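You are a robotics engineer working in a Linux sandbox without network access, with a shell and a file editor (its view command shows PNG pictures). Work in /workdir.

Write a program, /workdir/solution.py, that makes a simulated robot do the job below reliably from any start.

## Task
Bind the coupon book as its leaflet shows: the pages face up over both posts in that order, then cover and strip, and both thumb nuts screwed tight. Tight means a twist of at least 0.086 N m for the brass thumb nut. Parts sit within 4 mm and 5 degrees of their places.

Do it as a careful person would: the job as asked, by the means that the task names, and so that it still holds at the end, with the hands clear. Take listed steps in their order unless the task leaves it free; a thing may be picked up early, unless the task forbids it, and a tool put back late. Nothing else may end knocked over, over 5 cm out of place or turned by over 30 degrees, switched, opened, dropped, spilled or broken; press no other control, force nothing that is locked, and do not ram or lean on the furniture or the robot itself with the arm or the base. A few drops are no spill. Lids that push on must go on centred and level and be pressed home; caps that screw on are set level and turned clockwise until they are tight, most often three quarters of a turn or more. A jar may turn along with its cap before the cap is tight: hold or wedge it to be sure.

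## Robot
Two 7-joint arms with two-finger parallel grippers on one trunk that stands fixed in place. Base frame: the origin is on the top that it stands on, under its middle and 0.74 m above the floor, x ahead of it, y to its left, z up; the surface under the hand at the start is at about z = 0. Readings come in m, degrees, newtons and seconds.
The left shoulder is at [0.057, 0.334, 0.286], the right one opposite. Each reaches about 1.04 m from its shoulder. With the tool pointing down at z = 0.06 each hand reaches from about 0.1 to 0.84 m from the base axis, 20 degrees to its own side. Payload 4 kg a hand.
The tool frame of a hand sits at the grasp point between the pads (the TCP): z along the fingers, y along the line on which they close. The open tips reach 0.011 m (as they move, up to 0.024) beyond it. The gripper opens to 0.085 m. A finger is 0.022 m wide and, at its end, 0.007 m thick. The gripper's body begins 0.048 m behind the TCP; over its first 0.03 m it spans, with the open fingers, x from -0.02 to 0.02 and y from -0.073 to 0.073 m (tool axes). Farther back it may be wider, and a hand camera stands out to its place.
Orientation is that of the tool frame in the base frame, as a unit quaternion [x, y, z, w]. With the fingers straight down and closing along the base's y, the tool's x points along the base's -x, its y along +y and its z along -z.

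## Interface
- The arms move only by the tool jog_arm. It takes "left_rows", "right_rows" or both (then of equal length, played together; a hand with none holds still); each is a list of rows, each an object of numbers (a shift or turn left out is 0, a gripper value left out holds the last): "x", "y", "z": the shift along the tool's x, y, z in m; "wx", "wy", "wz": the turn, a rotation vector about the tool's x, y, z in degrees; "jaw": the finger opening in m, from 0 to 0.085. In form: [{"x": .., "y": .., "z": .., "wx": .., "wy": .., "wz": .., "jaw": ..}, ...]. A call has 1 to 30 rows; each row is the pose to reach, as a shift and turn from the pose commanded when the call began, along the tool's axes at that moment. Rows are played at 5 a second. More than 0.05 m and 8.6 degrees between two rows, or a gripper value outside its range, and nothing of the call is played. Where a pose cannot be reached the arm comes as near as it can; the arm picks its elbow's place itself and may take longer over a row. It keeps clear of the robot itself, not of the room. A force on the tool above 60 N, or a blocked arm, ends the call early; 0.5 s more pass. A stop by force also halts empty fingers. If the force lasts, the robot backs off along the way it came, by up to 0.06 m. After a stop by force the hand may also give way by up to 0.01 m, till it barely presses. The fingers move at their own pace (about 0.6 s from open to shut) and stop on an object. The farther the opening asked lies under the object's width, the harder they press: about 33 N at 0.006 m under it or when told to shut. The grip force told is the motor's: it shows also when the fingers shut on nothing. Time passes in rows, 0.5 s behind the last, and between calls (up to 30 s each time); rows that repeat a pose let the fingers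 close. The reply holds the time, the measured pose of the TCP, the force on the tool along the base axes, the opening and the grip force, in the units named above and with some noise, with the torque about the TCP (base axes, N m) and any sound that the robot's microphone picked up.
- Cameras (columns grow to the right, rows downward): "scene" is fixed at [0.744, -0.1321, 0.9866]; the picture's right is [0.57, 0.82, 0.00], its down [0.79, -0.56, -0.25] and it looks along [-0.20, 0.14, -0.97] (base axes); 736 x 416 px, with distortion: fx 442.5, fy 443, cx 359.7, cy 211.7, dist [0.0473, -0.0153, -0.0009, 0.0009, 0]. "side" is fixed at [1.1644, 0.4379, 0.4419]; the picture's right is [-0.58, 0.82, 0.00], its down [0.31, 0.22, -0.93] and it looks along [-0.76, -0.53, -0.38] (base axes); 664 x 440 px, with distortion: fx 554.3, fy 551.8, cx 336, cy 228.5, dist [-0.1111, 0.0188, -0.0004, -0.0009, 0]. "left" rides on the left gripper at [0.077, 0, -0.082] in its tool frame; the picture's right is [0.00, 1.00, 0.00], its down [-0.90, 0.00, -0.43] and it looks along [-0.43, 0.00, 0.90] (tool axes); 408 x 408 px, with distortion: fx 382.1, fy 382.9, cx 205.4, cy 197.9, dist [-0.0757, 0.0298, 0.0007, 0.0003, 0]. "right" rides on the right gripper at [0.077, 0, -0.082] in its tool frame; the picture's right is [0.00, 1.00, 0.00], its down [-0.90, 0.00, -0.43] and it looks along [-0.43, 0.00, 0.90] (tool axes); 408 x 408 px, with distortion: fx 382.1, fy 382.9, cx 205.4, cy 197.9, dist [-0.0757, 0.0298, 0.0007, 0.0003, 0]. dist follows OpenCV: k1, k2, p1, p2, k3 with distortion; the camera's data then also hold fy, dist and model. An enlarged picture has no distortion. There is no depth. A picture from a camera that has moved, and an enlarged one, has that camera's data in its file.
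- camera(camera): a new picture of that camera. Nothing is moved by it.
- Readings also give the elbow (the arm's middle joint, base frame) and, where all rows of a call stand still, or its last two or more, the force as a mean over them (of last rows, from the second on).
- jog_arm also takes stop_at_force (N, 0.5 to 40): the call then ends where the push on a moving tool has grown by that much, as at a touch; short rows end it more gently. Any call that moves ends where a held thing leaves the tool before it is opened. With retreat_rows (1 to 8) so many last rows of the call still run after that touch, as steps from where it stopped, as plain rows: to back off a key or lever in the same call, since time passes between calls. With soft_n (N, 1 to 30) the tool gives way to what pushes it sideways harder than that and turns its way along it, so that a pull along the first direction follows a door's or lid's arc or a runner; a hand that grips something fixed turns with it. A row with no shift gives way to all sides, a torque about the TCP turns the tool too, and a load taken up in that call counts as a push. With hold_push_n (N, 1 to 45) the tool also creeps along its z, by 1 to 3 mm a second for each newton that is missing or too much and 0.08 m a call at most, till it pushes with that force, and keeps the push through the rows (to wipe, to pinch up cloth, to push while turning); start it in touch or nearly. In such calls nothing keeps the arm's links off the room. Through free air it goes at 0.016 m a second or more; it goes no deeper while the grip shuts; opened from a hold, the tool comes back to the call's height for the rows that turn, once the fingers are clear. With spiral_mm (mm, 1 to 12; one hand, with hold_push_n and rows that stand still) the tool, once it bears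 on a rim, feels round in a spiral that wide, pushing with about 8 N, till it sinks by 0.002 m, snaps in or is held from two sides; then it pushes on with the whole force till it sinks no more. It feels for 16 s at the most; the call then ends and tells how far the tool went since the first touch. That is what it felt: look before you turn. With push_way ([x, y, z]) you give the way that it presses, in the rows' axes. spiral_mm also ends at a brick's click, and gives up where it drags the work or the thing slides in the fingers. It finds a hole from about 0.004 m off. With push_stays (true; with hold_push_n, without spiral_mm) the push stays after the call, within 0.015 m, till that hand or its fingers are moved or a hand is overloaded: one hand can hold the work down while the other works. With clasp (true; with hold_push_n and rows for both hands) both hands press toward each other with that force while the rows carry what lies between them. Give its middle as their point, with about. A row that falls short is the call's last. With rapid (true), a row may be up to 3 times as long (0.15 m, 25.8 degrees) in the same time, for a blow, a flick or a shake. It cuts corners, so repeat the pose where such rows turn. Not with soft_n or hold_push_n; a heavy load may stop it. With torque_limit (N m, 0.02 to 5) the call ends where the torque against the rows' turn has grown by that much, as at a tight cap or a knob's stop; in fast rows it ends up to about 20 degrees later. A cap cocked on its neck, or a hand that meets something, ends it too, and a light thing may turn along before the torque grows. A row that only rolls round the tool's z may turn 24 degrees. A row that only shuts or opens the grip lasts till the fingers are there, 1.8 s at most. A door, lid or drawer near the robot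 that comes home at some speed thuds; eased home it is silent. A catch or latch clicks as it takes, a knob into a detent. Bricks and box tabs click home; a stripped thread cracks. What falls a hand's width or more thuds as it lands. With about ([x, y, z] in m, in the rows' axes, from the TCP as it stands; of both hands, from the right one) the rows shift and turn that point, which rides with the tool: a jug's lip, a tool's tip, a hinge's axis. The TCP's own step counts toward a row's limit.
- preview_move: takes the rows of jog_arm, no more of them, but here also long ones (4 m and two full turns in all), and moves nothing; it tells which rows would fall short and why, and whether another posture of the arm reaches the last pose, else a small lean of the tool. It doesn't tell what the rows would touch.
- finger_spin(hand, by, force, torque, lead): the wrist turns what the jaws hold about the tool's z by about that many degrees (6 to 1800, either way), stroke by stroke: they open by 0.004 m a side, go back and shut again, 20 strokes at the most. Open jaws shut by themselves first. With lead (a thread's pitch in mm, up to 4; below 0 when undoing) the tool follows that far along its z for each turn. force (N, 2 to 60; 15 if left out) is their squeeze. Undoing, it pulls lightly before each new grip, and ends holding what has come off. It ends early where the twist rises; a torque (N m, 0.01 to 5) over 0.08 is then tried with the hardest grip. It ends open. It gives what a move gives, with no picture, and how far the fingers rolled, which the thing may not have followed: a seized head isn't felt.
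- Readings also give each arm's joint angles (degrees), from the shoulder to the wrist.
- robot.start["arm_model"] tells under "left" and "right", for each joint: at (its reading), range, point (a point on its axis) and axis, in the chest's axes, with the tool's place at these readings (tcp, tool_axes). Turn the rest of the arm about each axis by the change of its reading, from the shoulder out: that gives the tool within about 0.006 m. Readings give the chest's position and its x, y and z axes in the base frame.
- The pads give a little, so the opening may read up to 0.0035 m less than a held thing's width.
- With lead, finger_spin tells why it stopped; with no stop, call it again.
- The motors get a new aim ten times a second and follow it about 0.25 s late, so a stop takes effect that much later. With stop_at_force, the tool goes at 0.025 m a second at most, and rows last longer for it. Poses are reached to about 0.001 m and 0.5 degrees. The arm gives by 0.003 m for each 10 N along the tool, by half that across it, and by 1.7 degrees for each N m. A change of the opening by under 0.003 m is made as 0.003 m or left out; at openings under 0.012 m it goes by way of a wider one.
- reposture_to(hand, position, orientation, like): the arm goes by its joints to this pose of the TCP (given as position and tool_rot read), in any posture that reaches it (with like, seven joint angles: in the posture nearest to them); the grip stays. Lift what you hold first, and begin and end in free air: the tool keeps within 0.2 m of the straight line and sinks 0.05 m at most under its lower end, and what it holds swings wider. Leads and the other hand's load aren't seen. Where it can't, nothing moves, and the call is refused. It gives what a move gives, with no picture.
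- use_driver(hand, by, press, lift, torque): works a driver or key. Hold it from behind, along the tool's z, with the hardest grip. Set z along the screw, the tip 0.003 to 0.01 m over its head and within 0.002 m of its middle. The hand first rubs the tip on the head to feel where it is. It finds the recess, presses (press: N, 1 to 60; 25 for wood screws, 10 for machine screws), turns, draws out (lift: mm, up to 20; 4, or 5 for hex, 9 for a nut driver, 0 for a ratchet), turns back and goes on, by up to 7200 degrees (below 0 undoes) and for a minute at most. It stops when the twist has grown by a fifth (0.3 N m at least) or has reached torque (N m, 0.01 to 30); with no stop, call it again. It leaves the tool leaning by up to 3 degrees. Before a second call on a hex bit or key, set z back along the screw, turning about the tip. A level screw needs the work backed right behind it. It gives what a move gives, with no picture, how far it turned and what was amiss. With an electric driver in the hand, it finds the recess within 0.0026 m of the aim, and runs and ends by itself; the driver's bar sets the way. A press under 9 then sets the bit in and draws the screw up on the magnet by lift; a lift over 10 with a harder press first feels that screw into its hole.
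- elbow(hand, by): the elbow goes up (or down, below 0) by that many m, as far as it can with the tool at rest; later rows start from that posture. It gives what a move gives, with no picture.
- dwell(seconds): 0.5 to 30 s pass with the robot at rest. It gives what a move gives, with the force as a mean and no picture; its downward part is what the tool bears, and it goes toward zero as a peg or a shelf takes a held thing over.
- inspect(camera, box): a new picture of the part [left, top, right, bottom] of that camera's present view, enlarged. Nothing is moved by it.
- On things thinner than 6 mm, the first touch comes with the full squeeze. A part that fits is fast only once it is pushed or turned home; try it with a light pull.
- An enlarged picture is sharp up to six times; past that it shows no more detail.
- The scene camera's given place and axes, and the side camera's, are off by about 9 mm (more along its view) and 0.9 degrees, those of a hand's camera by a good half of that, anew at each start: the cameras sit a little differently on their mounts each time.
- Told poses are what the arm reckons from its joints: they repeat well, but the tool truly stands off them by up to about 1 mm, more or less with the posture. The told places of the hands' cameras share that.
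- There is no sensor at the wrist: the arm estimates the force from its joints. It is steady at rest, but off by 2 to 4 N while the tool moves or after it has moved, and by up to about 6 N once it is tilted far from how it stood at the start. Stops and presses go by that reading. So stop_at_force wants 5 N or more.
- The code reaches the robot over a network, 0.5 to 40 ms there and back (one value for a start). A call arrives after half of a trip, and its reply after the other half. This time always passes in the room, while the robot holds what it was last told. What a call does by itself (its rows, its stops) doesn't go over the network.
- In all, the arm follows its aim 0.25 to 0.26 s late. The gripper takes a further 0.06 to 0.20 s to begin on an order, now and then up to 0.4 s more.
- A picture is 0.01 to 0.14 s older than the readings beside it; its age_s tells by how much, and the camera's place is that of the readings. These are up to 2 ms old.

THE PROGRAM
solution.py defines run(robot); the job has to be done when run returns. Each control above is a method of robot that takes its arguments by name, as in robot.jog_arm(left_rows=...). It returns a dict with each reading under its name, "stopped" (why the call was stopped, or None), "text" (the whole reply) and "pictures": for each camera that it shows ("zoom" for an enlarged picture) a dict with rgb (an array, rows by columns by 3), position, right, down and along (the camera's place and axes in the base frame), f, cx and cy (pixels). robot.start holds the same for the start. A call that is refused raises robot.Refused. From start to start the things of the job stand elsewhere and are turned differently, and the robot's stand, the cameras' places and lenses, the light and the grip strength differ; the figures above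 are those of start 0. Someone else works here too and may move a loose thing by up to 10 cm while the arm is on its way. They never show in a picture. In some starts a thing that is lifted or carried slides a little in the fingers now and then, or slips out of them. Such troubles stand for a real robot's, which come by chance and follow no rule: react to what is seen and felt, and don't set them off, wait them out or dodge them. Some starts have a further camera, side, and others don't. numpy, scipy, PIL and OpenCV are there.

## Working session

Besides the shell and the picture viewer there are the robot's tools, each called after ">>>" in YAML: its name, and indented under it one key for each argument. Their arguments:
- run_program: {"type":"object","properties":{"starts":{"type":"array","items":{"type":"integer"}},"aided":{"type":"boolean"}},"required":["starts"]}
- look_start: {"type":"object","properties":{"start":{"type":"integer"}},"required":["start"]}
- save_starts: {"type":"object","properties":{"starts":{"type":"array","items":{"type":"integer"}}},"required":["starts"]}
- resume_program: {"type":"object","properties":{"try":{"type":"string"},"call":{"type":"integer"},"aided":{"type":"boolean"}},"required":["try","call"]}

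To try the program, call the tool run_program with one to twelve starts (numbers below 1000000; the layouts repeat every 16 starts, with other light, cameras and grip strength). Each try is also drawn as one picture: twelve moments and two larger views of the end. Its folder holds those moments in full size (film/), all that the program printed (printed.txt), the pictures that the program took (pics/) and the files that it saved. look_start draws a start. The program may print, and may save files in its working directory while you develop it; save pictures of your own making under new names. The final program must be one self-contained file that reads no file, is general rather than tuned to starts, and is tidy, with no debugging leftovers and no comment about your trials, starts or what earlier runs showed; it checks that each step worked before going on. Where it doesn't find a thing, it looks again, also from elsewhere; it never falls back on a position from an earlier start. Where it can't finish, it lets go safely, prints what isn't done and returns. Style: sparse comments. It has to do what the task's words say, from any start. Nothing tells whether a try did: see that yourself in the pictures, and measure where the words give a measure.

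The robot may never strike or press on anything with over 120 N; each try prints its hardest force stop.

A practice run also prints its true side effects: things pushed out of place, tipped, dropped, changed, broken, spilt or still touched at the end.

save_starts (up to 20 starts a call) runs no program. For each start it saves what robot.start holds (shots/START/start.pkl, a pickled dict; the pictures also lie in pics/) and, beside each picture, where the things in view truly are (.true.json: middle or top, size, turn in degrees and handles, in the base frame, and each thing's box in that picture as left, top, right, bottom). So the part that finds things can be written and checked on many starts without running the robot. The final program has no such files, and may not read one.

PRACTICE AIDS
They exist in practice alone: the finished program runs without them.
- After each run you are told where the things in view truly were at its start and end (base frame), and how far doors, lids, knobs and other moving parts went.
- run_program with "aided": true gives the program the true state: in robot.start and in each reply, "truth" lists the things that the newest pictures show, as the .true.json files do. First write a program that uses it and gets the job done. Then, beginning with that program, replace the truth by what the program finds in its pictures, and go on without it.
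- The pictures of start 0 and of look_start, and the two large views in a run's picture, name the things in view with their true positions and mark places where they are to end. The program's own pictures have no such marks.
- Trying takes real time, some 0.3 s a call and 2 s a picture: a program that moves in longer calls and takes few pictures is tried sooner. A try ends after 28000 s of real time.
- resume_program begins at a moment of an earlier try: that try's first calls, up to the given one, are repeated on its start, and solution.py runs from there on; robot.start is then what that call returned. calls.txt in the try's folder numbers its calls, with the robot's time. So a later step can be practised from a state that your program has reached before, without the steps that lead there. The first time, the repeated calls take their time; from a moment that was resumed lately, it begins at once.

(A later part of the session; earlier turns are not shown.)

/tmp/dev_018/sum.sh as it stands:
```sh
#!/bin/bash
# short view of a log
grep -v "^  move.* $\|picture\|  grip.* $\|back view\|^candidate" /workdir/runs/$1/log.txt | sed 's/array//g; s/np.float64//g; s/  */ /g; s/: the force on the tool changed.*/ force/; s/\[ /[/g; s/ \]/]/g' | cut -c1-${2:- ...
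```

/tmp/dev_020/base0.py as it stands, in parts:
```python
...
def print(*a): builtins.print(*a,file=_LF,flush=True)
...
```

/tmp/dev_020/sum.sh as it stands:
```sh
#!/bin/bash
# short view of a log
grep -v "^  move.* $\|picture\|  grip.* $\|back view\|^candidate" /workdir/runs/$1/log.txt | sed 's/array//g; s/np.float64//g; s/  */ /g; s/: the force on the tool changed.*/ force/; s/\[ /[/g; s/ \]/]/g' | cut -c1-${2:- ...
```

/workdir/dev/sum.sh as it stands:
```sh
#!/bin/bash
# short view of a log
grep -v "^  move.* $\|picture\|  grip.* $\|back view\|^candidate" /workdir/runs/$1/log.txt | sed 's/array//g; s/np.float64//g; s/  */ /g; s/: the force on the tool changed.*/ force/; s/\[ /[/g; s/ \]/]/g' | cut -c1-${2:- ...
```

View /workdir/runs/021_start46/film.png

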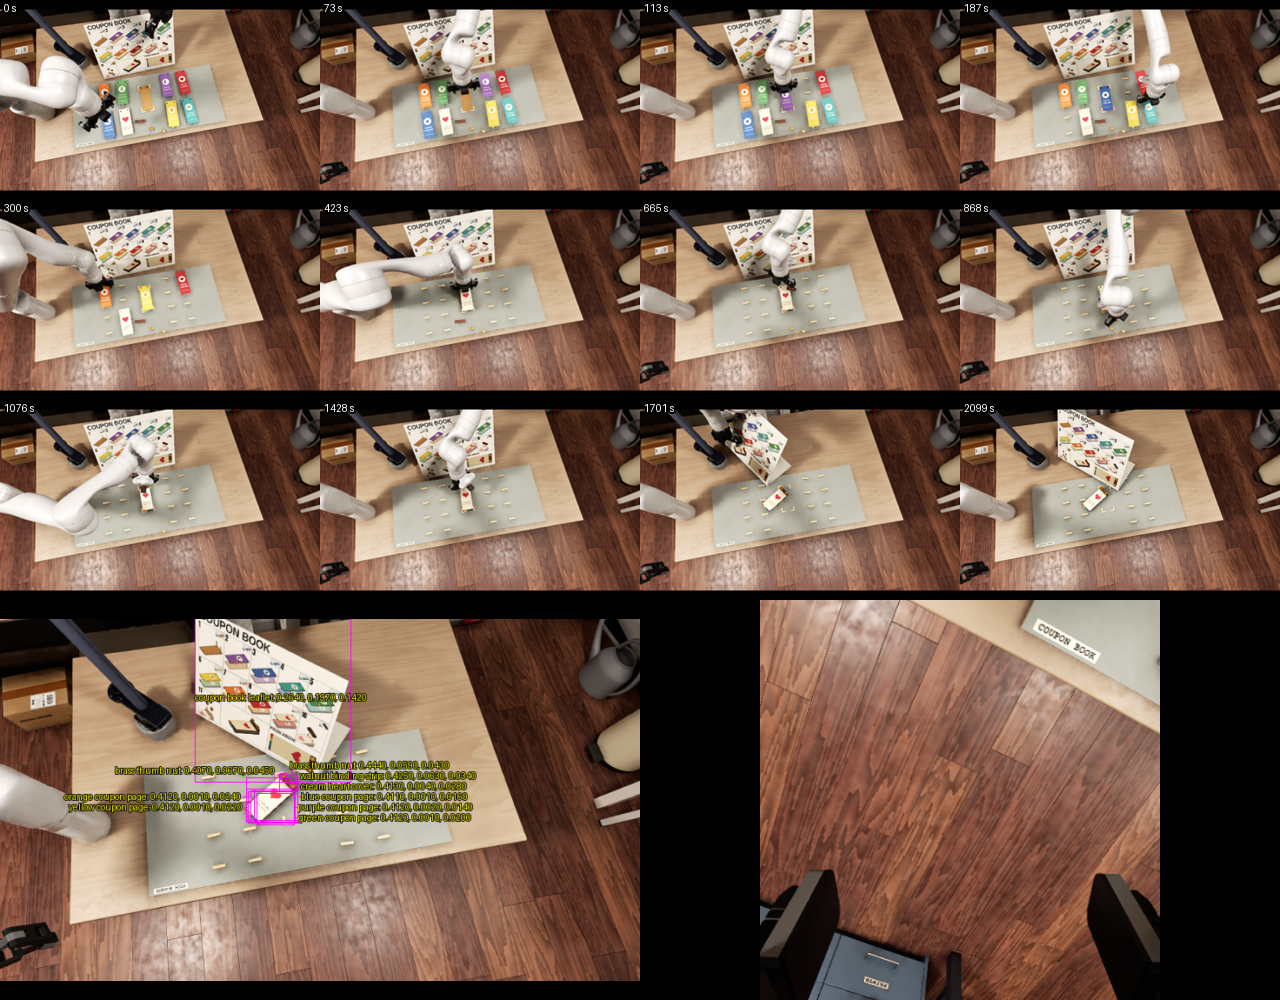

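```bash
cd /workdir; for r in runs/018* runs/021*; do echo "== $r"; grep -h "^spin\|^sunk\|^pull\|^held nut\|^lifts nut\|^nut on post\|INJECT drop nut" $r/log.txt | awk '/held nut|INJECT/{f=1} f' | sed 's/array//g; s/np.float64//g; s/  */ /g; s/the twist at the wrist rose to the torque asked for/TW/' | python3 -c "
import sys,re
out=[]
for l in sys.stdin:
    n=re.findall(r'-?\d+\.?\d*',l)
    if l.startswith('spin'): out.append('spin%s:%s%s z%s'%(n[0],n[2][:-2],'T' if 'TW' in l else '',n[5]))
    elif l.startswith('held'): out.append('\n  held(%s,%s tilt %s %s)'%(n[0],n[1],n[3],n[4]))
    elif l.startswith('lifts'):
        r=[n[i:i+5] for i in range(0,len(n),5)]; b=max(r,key=lambda x:float(x[4])); out.append('[gap %s m%s]'%(b[2],b[4]))
    elif l.startswith('nut on'): out.append('[gap %s m%s]'%(n[3],max(n[5:])))
    else: out.append(l.strip())
print(' '.join(out))
"; done | cut -c1-330
```

```text
== runs/018_start18

  held(0.65,-0.29 tilt 2.65 -2.06) sunk 3.436 pull 3.158 [gap 5.6 m0.73] spin720:720 z63.3 spin720:720 z63.9 spin720:704T z63.4 spin60:2T z65.7 [gap -0.63 m0.69] 
  held(3.34,-0.01 tilt -20.43 0.32) 
  held(3.41,0.15 tilt -22.35 0.1) sunk -2.025 pull 4.257 [gap 5.48 m0.71] spin720:720 z63.3 spin720:720 z63.5 spin720:691T z64.4 spin60:13T z65.7 [gap 0.22 m0.78] spin90:11T z64.8
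== runs/018_start19

  held(-0.48,0.07 tilt 3.33 0.12) sunk 0.802 pull 0.335 
  held(-0.21,-0.04 tilt 0.66 0.05) sunk 4.041 pull 3.384 [gap 4.88 m0.83] spin720:720 z64.9 spin720:720 z65.1 spin720:681T z64.2 spin60:12T z66. [gap 0.1 m0.7] 
  held(-0.2,0.24 tilt 1.26 -1.18) sunk 3.417 pull 2.859 [gap 4.77 m0.77] spin720:720 z64.7 spin720:720 z64.2 spin720:680T z63.2 spin60:12T z64.5 [gap 0.83 m0.76] spin90:9T z65.5
== runs/018_start20

  held(4.95,-0.07 tilt 2.86 -1.31) sunk 3.467 pull 2.943 [gap 4.89 m0.83] spin720:720 z64.5 spin720:720 z65.1 spin720:680T z64.5 spin60:2T z65.6 [gap 0.6 m0.78] 
  held(0.36,0.12 tilt 1.29 -1.33) sunk 2.479 [gap 5.3 m0.78] spin720:720 z64.2 spin720:720 z64.5 spin720:681T z65.1 spin60:2T z65.5 [gap 0.61 m0.79] spin90:2T z65.7
== runs/018_start21

  held(0.78,0.05 tilt 0.26 -1.88) sunk 2.982 [gap 4.36 m0.82] spin720:720 z65. spin720:720 z64.5 spin720:688T z63.7 spin60:2T z65.3 [gap 0.29 m0.7] 
  held(0.65,0.16 tilt -0.91 -1.37) sunk 2.784 [gap 5.96 m0.79] spin720:720 z63.9 spin720:720 z63.2 spin720:701T z64.2 spin60:2T z67.1 [gap 1.46 m0.8] spin90:2T z65.7
== runs/018_start31

  held(0.15,-0.19 tilt 2.75 -0.48) sunk 3.128 [gap 4.35 m0.85] spin720:720 z65.1 spin720:720 z64. spin720:681T z64.1 spin60:2T z65.5 [gap -0.2 m0.78] 
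  held(-0.73,0.42 tilt -4.24 0.86) sunk 3.136 [gap 4.23 m0.91] spin720:720 z65.3 spin720:720 z64.1 spin720:720 z65.1 spin720:2T z65.2 spin60:2T z65.8 [gap 0.6 m0.86] spin90:13T z65.8
== runs/021_start24

  held(0.22,0.03 tilt 2. -3.62) sunk 0.911 pull -0.12 INJECT drop nut [6.09 4.44] [gap 7.1 m0.11]
== runs/021_start33
INJECT drop nut [ 4.41 -2.29] [gap 5.63 m0.06] 
  held(-0.58,-0.06 tilt -0.07 -4.49) sunk 3.352 [gap 4.16 m0.87] spin720:720 z64.6 spin720:720 z63.5 spin720:701T z64.5 spin60:2T z65.3 [gap 0.75 m0.78] 
  held(0.36,-0.06 tilt 0.08 -2.09) sunk 3.955 pull 0.682
== runs/021_start38
INJECT drop nut [1.25 2.99] [gap 8.28 m0.08] 
  held(-0.15,0.33 tilt 1.07 -0.74) sunk 3.473 [gap 4.71 m0.84] spin720:720 z64.2 spin720:720 z64.3 spin720:720 z63.7 spin720:2T z66.2 spin60:2T z65.7 [gap 0.1 m0.83] 
  held(-0.83,0.5 tilt 2.01 -1.41) sunk 3.599 [gap 4.51 m0.79] spin720:720 z63.9 spin720:720 z64.7 spin720:720 z64.9 spin720:18T z65.6 spin60:47T z65.1 [gap 1. m0.79] spin90:11T z65.3
== runs/021_start39

== runs/021_start41
INJECT drop nut [-6.29 -5.24] [gap 0.82 m0.12] 
  held(6.13,-0.06 tilt 0.21 -1.26) sunk 2.595 [gap 4.71 m0.89] spin720:720 z64.6 spin720:720 z64.8 spin720:680T z64.7 spin60:2T z65.3 [gap 0.02 m0.85] 
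  held(0.44,-0.39 tilt 3.19 -3.64) sunk 3.012 [gap 4.12 m0.92] spin720:720 z64.8 spin720:720 z64.8 spin720:720 z65.8 spin720:2T z66. spin60:2T z65.9 [gap 0.05 m0.86] spin90:2T z65.8
== runs/021_start43
INJECT drop nut [-12.03 15.13] [gap 9.12 m0.1] 
  held(0.12,0.44 tilt -8.83 1.31) sunk 3.885 pull 2.829 [gap 4.73 m0.84] spin720:720 z63.2 spin720:720 z64.5 spin720:694T z65.3 spin60:11T z64.8 [gap 0.69 m0.78] 
  held(1.58,0.01 tilt -4.97 1.1) sunk 3.446 [gap 5.23 m0.85] spin720:720 z64.3 spin720:720 z64.6 spin720:680T z63.9 spin60:2T z65.8 [gap 6.54 m0.29] [gap 1.81 m0.3]
== runs/021_start44

  held(-0.03,0.04 tilt -1.72 -2.03) sunk 1.514 pull -3.287
== runs/021_start45
INJECT drop nut [-3.42 2.83] [gap 2.78 m0.24] 
  held(0.25,0.55 tilt 6.13 -3.61) sunk 3.762 pull 1.613 
  held(0.31,0.5 tilt -2.41 -1.11) sunk 1.428 pull 2.562 [gap 4.84 m0.77] spin720:720 z63.8 spin720:720 z64.2 spin720:720 z65.2 spin720:79T z65.8 spin60:60 z65.5 [gap -0.42 m0.23] [gap -0.4 m0.23] 
  held(-0.72,0.39 tilt -0.56 -2.1)
== runs/021_start46

  held(0.31,0.22 tilt 0.99 -3.81) sunk 3.525 [gap 4.51 m0.87] spin720:720 z63.9 spin720:720 z64.1 spin720:681T z64.3 spin60:2T z66. [gap 0.39 m0.83] INJECT drop nut [-3.94 5.58] [gap 7.6 m0.21] 
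  held(6.54,0.74 tilt -1.28 -3.08) sunk 4.411 pull 3.285 [gap 3.4 m0.85] spin720:720 z68.2 spin720:720 z67.8 spin720:720 z67.2 spin720:102T z66.8 spin60:11T z66.5 [gap -0.2 m0.16] [gap -1.37 m0.24]
== runs/021_start58

  held(0.75,0.08 tilt -0.72 -8.) sunk 3.086 [gap 5.23 m0.93] spin720:720 z64.8 spin720:720 z65. spin720:720 z64.4 spin720:2T z66. spin60:2T z65.8 [gap 0.39 m0.85] INJECT drop nut [-21.37 0.94] [gap 7.96 m0.08] 
  held(-0.35,0.17 tilt 5.98 3.06) sunk 3.108 [gap 3.81 m0.87] spin720:720 z64.5 spin720:720 z65. spin720:720 z64.3 spin720:2T z65.6 spin60:2T z66.1 [gap -0.58 m0.82] spin90:2T z65.6
```

```bash
cd /workdir; echo "=== 24"; dev/sum.sh 021_start24 170 | grep -v "^sheet\|preview\|^lifts\|^still" | awk '/^grasp nut/{f=1} f' | head -64; echo "=== 43"; grep -v "^  move\|grip" runs/021_start43/log.txt | sed 's/array//g; s/np.float64//g; s/  */ /g' | awk '/^sunk 3.446/{f=1} f' | head -24 | cut -c1-220
```

```text
=== 24
grasp nut [528.22 52. 37.41] 135.0 0.0 room 7.511 roll 14.102 of 154 (0.015, 0.0, None)
held nut [0.22 0.03 20.95] [2. -3.62 134.5] 0.985 (0, 0, 0) was [0.22 0. 20.95]
posts [0.12 -0.12 0.09] 0.916 (0, 0)
 move left [380.06 117.75 65.01] miss [0.29 -0.12 6.09] [0.21 0.11 -0.01] F [-1.7, -1.7, 0.7] jaw 0.015 22.6 q [5. 41. -45. 114. -135. -46. -78.] 645.6 stopped in row 11 
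sunk 0.911
pull -0.12
lay 0.022 [439.3 410.06 36.01] -179.974 11.227
 move left [439.3 410.06 30.01] miss [-1.01 -0.04 6.49] [0. -0.11 0.09] F [-1.4, -1.6, 0.8] jaw 0.015 22.0 q [-42. 46. -45. 116. -129. -40. -36.] 660.0 stopped in row 10 
book (([-0.56, 0.19]), (-0.13378140838620883))
small nut [((0.91), ([439.08, 410.09, 14.])), ((0.25), ([507.83, 330.09, 14.])), ((0.19), ([427.83, 333.84, 14.]))]
fit nut [438.58 410.26 14.99] 88.055 1.525 [0.89 0.47 0.64 0.39 0.41 0.42 0.6 0.89 0.47 0.6 0.59 0.44 0.46 0.62]
shade top [1.0494658946990967, 0.7418755292892456]
grasp nut [438.58 410.26 36.85] 180.0 0.0 room 8.995 roll 11.302 of 168 (0.015, 0.0, None)
INJECT drop nut [6.09 4.44]
book (([-0.78, 0.11]), (-0.14262762294000772))
small nut [((0.69), ([403.13, 112.21, 34.])), ((0.24), ([385.36, 81.11, 34.])), ((0.23), ([368.49, 78.4 , 14.])), ((0.23), ([368.49, 127.15, 14.]))]
fit nut [402.68 111.92 35.39] 69.847 95.981 [0.53 0.79 0.32 0.6 0.5 0.47 0.62 0.52 0.77 0.37 0.61 0.53 0.45 0.61]
shade end [0.06375309824943542]
grasp nut [403.62 111.57 55.25] -20.452 0.0 room -0.9 roll 167.763 of 7 (0.015, 0.5, (62.0))
 move left [404.1 111.46 54.77] miss [-0.07 -0.48 5.03] [0.23 -0.04 0.17] F [-0.1, -1.1, 1.6] jaw 0.026 0.0 q [-11. 69. -82. 111. -107. -76. 104.] 733.5 stopped in row 14
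touched early 5.031
small nut [((0.65), ([403.15, 111.64, 34.])), ((0.23), ([385.39, 80.56, 34.])), ((0.2), ([367.68, 76.92, 14.])), ((0.16), ([367.68, 120.67, 14.]))]
fit nut [402.43 111.86 35.55] -110.112 83.706 [0.57 0.78 0.37 0.63 0.6 0.47 0.79 0.57 0.78 0.37 0.63 0.6 0.47 0.79]
shade end [0.0601818822324276]
grasp nut [403.37 111.51 55.41] -20.266 0.0 room -1.098 roll 167.551 of 7 (0.015, 0.5, (62.0))
 move left [403.56 111.45 54.93] miss [-0.18 0.21 4.87] [0.09 -0.13 0.23] F [-1.5, -1.3, 1.7] jaw 0.026 0.1 q [-11. 68. -82. 112. -107. -75. 103.] 765.1 stopped in row 10
touched early 4.873
small nut [((0.66), ([402.91, 112.75, 34.])), ((0.21), ([385.14, 80.54, 34.])), ((0.2), ([367.43, 78.11, 14.])), ((0.19), ([367.43, 120.61, 14.]))]
fit nut [402.25 111.84 36.08] 69.833 95.893 [0.52 0.81 0.36 0.62 0.6 0.37 0.81 0.52 0.82 0.36 0.62 0.6 0.37 0.81]
shade end [0.06300517916679382]
grasp nut [406.94 110.09 56.94] 159.507 0.0 room 2.409 roll -12.121 of 7 (0.015, 5.625, 0)
lay 0.023 [443.96 410.09 37.26] -179.974 11.099
 move left [443.96 410.09 31.26] miss [2.25 -0.82 6.14] [-0. 0.11 -0.37] F [-0.5, -2.9, 1.0] jaw 0.014 21.9 q [-40. 45. -42. 115. -132. -39. -33.] 805.6 stopped in row 11
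small nut [((0.6), ([441.58, 411.34, 14.])), ((0.24), ([507.83, 330.09, 14.])), ((0.2), ([427.83, 333.84, 14.]))]
fit nut [441.5 410.93 16.31] 88.782 95.996 [0.52 0.9 0.89 0.59 0.59 0.58 0.89 0.52 0.9 0.89 0.59 0.6 0.58 0.89]
shade end [0.08664508908987045]
grasp nut [441.5 410.93 37.17] 178.876 0.0 room 9.31 roll 12.438 of 24 (0.015, 5.0, 0)
lay 0.022 [439.65 410.09 38.33] -179.974 11.221
 move left [439.65 410.09 32.33] miss [0.44 -0.44 5.27] [0.34 -0.11 0.2] F [-1.5, -3.4, 1.0] jaw 0.014 21.6 q [-40. 44. -41. 116. -132. -38. -34.] 840.4 stopped in row 10
small nut [((0.62), ([440.33, 410.09, 14.])), ((0.25), ([507.83, 330.09, 14.])), ((0.19), ([427.83, 333.84, 14.]))]
fit nut [440.32 410.6 16.39] -91.16 84.016 [0.44 0.87 0.87 0.55 0.59 0.57 0.87 0.48 0.87 0.87 0.56 0.59 0.59 0.88]
shade end [0.08093870431184769]
grasp nut [440.32 410.6 37.25] 179.874 0.0 room 9.39 roll 11.427 of 24 (0.015, 5.0, 0)
lay 0.022 [439.36 410.09 38.05] -179.974 11.23
 move left [439.36 410.09 32.05] miss [0.04 -0.01 5.75] [-0. 0. -0.14] F [-2.0, -1.9, 0.8] jaw 0.014 22.5 q [-40. 44. -42. 116. -132. -38. -33.] 875.2 stopped in row 10 (
small nut [((0.56), ([440.33, 410.09, 14.])), ((0.25), ([507.83, 330.09, 14.])), ((0.19), ([427.83, 333.84, 14.]))]
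fit nut [440.14 410.24 16.08] -90.833 83.606 [0.51 0.87 0.87 0.56 0.6 0.59 0.87 0.5 0.87 0.87 0.57 0.59 0.59 0.87]
shade end [0.08763560652732849]
grasp nut [440.14 410.24 36.94] 179.603 0.0 room 9.08 roll 11.651 of 24 (0.015, 5.0, 0)
lay 0.022 [439.16 410.09 37.89] -179.974 11.235
 move left [439.16 410.09 31.89] miss [0.03 -0. 3.71] [-0.11 -0.11 -0.25] F [-1.1, -1.4, -0.1] jaw 0.014 21.9 q [-40. 44. -42. 116. -132. -38. -33.] 911.1 stopped in row 
small nut [((0.59), ([440.33, 410.09, 14.])), ((0.25), ([506.58, 330.09, 14.])), ((0.2), ([427.83, 333.84, 14.]))]
fit nut [439.53 410.27 16.73] -90.72 84.563 [0.48 0.88 0.88 0.59 0.61 0.6 0.88 0.45 0.88 0.88 0.59 0.6 0.59 0.89]
shade end [0.07892858237028122]
grasp nut [439.53 410.27 37.59] 179.935 0.0 room 9.731 roll 11.341 of 24 (0.015, 5.0, 0)
lay 0.022 [439.15 410.09 37.4] -179.974 11.236
 move left [439.15 410.09 31.4] miss [0.75 -0.51 5.7] [-0. 0. -0.03] F [-1.2, -2.1, 0.0] jaw 0.014 21.8 q [-40. 44. -41. 116. -132. -38. -33.] 946.6 stopped in row 11 (le
small nut [((0.62), ([440.33, 410.09, 14.])), ((0.24), ([507.83, 330.09, 14.])), ((0.2), ([427.83, 333.84, 14.]))]
fit nut [440.29 410.27 16.63] -90.713 83.977 [0.52 0.89 0.89 0.59 0.59 0.6 0.89 0.51 0.89 0.89 0.58 0.6 0.59 0.89]
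shade end [0.07073640823364258]
grasp nut [440.29 410.27 37.48] 179.784 0.0 room 9.625 roll 11.47 of 24 (0.015, 5.0, 0)
lay 0.022 [439.07 410.09 37.13] -179.974 11.238
 move left [439.07 410.09 31.13] miss [-0.25 0.19 5.67] [-0. 0.23 -0.03] F [-2.1, -1.5, 0.7] jaw 0.014 21.6 q [-40. 44. -40. 117. -132. -37. -33.] 981.1 stopped in row 10
small nut [((0.6), ([440.33, 408.84, 14.])), ((0.25), ([507.83, 330.09, 14.])), ((0.2), ([427.83, 333.84, 14.]))]
=== 43
sunk 3.446
 picture 125
lifts strip [(([-0.95, -0.43, -0.68]), (0.4), 0.72), (([-0.1 , 0.07, 1. ]), (0.0), 0.23), (([0.75, 0.26, 3.76]), (0.0), 0.35)]
lifts nut [(([-0.27, 0. , -1.39]), (0.2), 0.29), (([0.35, 0.3 , 5.09]), (0.5), 0.84), (([0.28, 0.27, 5.23]), (0.5), 0.85), (([0.13, 0.18, 5.51]), (0.6), 0.85)]
spin 720 0.12 720.0 None [388.1 -62.1 64.3] 0.229 [16.9, 63.1, -66.2, 89.9, -119.2, -69.2, 104.4] 1036.2
spin 720 0.12 720.0 None [388.7 -62.3 64.6] 0.826 [17.2, 63.1, -65.7, 89.0, -120.1, -69.5, 106.0] 1089.8
spin 720 0.12 680.0 the twist at the wrist rose to the torque asked for [388.1 -62.4 63.9] 0.324 [19.0, 58.5, -58.6, 90.6, -125.1, -63.0, 74.2] 1150.4
spin 60 0.16 2.0 the twist at the wrist rose to the torque asked for [388.3 -63. 65.8] 0.344 [33.4, 46.5, -27.8, 90.7, -153.8, -49.2, -39.0] 1166.8
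 picture 126
lifts strip [(([-0.11, -0.12, -0.3 ]), (0.0), 0.29), (([0.76, 0.2 , 2.11]), (0.0), 0.35), (([ 0.41, -0.36, 3.23]), (0.0), 0.34)]
lifts nut [(([-0.01, 0. , -0.01]), (0.2), 0.24), (([ 0.14, -0.38, 2.45]), (0.2), 0.26), (([ 0.14, -0.26, 4.27]), (0.1), 0.26), (([ 0.1 , -0.26, 6.54]), (0.2), 0.29)]
 picture 127
lifts strip [(([-0.12, -0.09, -0.33]), (0.0), 0.29), (([0.81, 0.32, 1.89]), (0.1), 0.35), (([ 0.53, -0.17, 3.07]), (0.1), 0.35)]
lifts nut [(([ 0.17, -0.16, 1.81]), (0.3), 0.3), (([ 0.06, -0.18, 2.06]), (0.3), 0.28), (([ 0.19, -0.01, 5.81]), (0.2), 0.3), (([-0. , -0.1 , 6.19]), (0.1), 0.3)]
 picture 128
sheet cover [415.8 -7.64 27.25] -134.922 0.196 0.923
book (([-1.46, -1.03]), (0.3309849804943424))
 picture 129
small nut [((0.89), ([389.01, -60.49, 34. ])), ((0.48), ([360.94, -34.66, 34. ])), ((0.15), ([384.37, -78.6 , 14. ]))]
 picture 130
 picture 131
fit nut [386.9 -63.23 43.1 ] 91.808 1.352 [0.8 0.64 0.62 0.61 0.64 0.41 0.35 0.82 0.63 0.63 0.61 0.65 0.43 0.39]
 picture 132
 picture 133
```

```bash
cd /workdir; echo "=== 39"; grep -v "^  move.* $\|^  grip" runs/021_start39/log.txt | sed 's/array//g; s/np.float64//g; s/  */ /g' | awk '/INJECT drop strip/{f=1} f' | head -50 | cut -c1-200
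```

```text
=== 39
INJECT drop strip [ 6.48 30.5 ]
 picture 88
 picture 89
lifts strip [(([ 0.48, -0.4 , 1.7 ]), (2.2), 0.23), (([-0.12, -0.57, 5.07]), (1.0), 0.23), (([0.04, 0.65, 8.03]), (1.5), 0.16)]
 picture 90
small strip [((0.74), ([442.18, -59. , 34. ])), ((0.46), ([400.6 , -90.38, 14. ]))]
 picture 91
 picture 92
fit strip [444.94 -61.58 36.59] 135.333 13.983 [0.19 0.16 0.16 0.15 0.15 0.16 0.18 0.14 0.13 0.15 0.15 0.15]
 picture 93
 picture 94
fit strip [450.45 -70.83 30.72] 93.174 73.067 [0.15 0.2 0.2 0.2 0.15 0.16 0.16 0.19 0.22 0.2 0.15 0.16]
 picture 95
 picture 96
fit strip [400.73 -92.35 20.32] 135.919 73.092 [0.25 0.34 0.34 0.41 0.44 0.28 0.25 0.39 0.6 0.36 0.45 0.29]
seated strip [ 13.1 -1.13 -11.79 12.48 -1.18 -13.57] 73.092
 picture 97
sheet cover [452.77 -42.93 27.06] -135.102 0.296 0.896
book (([-0.27, -1.21]), (-0.08154390540707235))
 picture 98
small strip [((0.95), ([445.06, -61.32, 34. ])), ((0.9), ([463.63, -92.18, 14. ])), ((0.41), ([404.88, -94.68, 14. ])), ((0.34), ([ 471.13, -122.18, 14. ]))]
 picture 99
 picture 100
fit strip [448.81 -65.79 32.08] 134.449 61.547 [0.13 0.13 0.15 0.07 0.12 0.17 0.14 0.15 0.19 0.13 0.12 0.15]
 picture 101
 picture 102
fit strip [450.91 -71.74 31.26] 93.779 71.711 [0.16 0.17 0.14 0.11 0.16 0.14 0.16 0.17 0.2 0.1 0.16 0.14]
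 picture 103
 picture 104
fit strip [462.54 -98.74 15.45] 125.924 36.736 [0.12 0.16 0.09 0.13 0.14 0.12 0.13 0.15 0.09 0.12 0.11 0.12]
 picture 105
 picture 106
fit strip [459.2 -93.95 15.99] 118.392 19.21 [0.31 0.36 0.27 0.15 0.15 0.26 0.34 0.37 0.21 0.15 0.14 0.37]
 picture 107
 picture 108
fit strip [403.57 -86.53 9.97] 133.804 65.39 [0.21 0.34 0.49 0.33 0.46 0.22 0.26 0.32 0.52 0.32 0.47 0.25]
 picture 109
 picture 110
 picture 111
candidate strip 1.32 [460.62 -96.39 16. ] 40.0
candidate strip 1.02 [446.87 -68.89 16. ] 10.0
candidate strip 0.58 [502.31 9.57 16. ] 50.0
candidate strip 0.45 [433.12 -41.39 16. ] 40.0
candidate strip 0.39 [419.01 -49.47 16. ] 90.0
candidate strip 0.33 [524.01 -13.22 16. ] 40.0
candidate nut 0.85 [573.56 -16.68 16. ] 0.0
candidate nut 0.78 [ 759.37 -116.39 16. ] 0.0
candidate nut 0.45 [513.12 2.36 16. ] 0.0
candidate nut 0.24 [297.76 -10.72 16. ] 0.0
candidate nut 0.22 [234.01 53.03 16. ] 0.0
```

```bash
cd /workdir; ls; ls dev; wc -l dev/p*.py; cat dev/build.sh; cat /tmp/ed.py
```

```text
dev
m_scene0.png
m_scene1.png
mont.py
pics
runs
shots
solution.py
start0
t.png
t2.png
t3.png
base0.py
build.sh
load.py
mounts.pkl
p1_vision.py
p2_hand.py
p3_task.py
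p9_dev.py
stats.py
sum.sh
t_hand.py
t_scene.py
t_seated.py
t_small_scene.py
tile.py
x1.py
x2.py
x3.py
x_resume.py
  447 dev/p1_vision.py
  184 dev/p2_hand.py
  803 dev/p3_task.py
   12 dev/p9_dev.py
 1446 total
#!/bin/bash
# build.sh dev [extra] | final
cd /workdir
if [ "$1" = final ]; then cat dev/p1_vision.py dev/p2_hand.py dev/p3_task.py | grep -v '# dev$' > solution.py
else cat dev/p1_vision.py dev/p2_hand.py dev/p3_task.py dev/p9_dev.py $2 > solution.py; fi
python3 -c "import ast;ast.parse(open('solution.py').read())" && wc -l solution.py
def sub(path, old, new, count=1):
    s = open(path).read()
    assert s.count(old) >= 1, (path, old)
    if count == 1: assert s.count(old) == 1, (path, old, s.count(old))
    open(path, 'w').write(s.replace(old, new))
def between(path, start, end, new):
    s = open(path).read()
    a = s.index(start); b = s.index(end, a)
    open(path, 'w').write(s[:a] + new + s[b:])
P1, P2, P3 = ['/workdir/dev/' + n for n in ('p1_vision.py', 'p2_hand.py', 'p3_task.py')]
```

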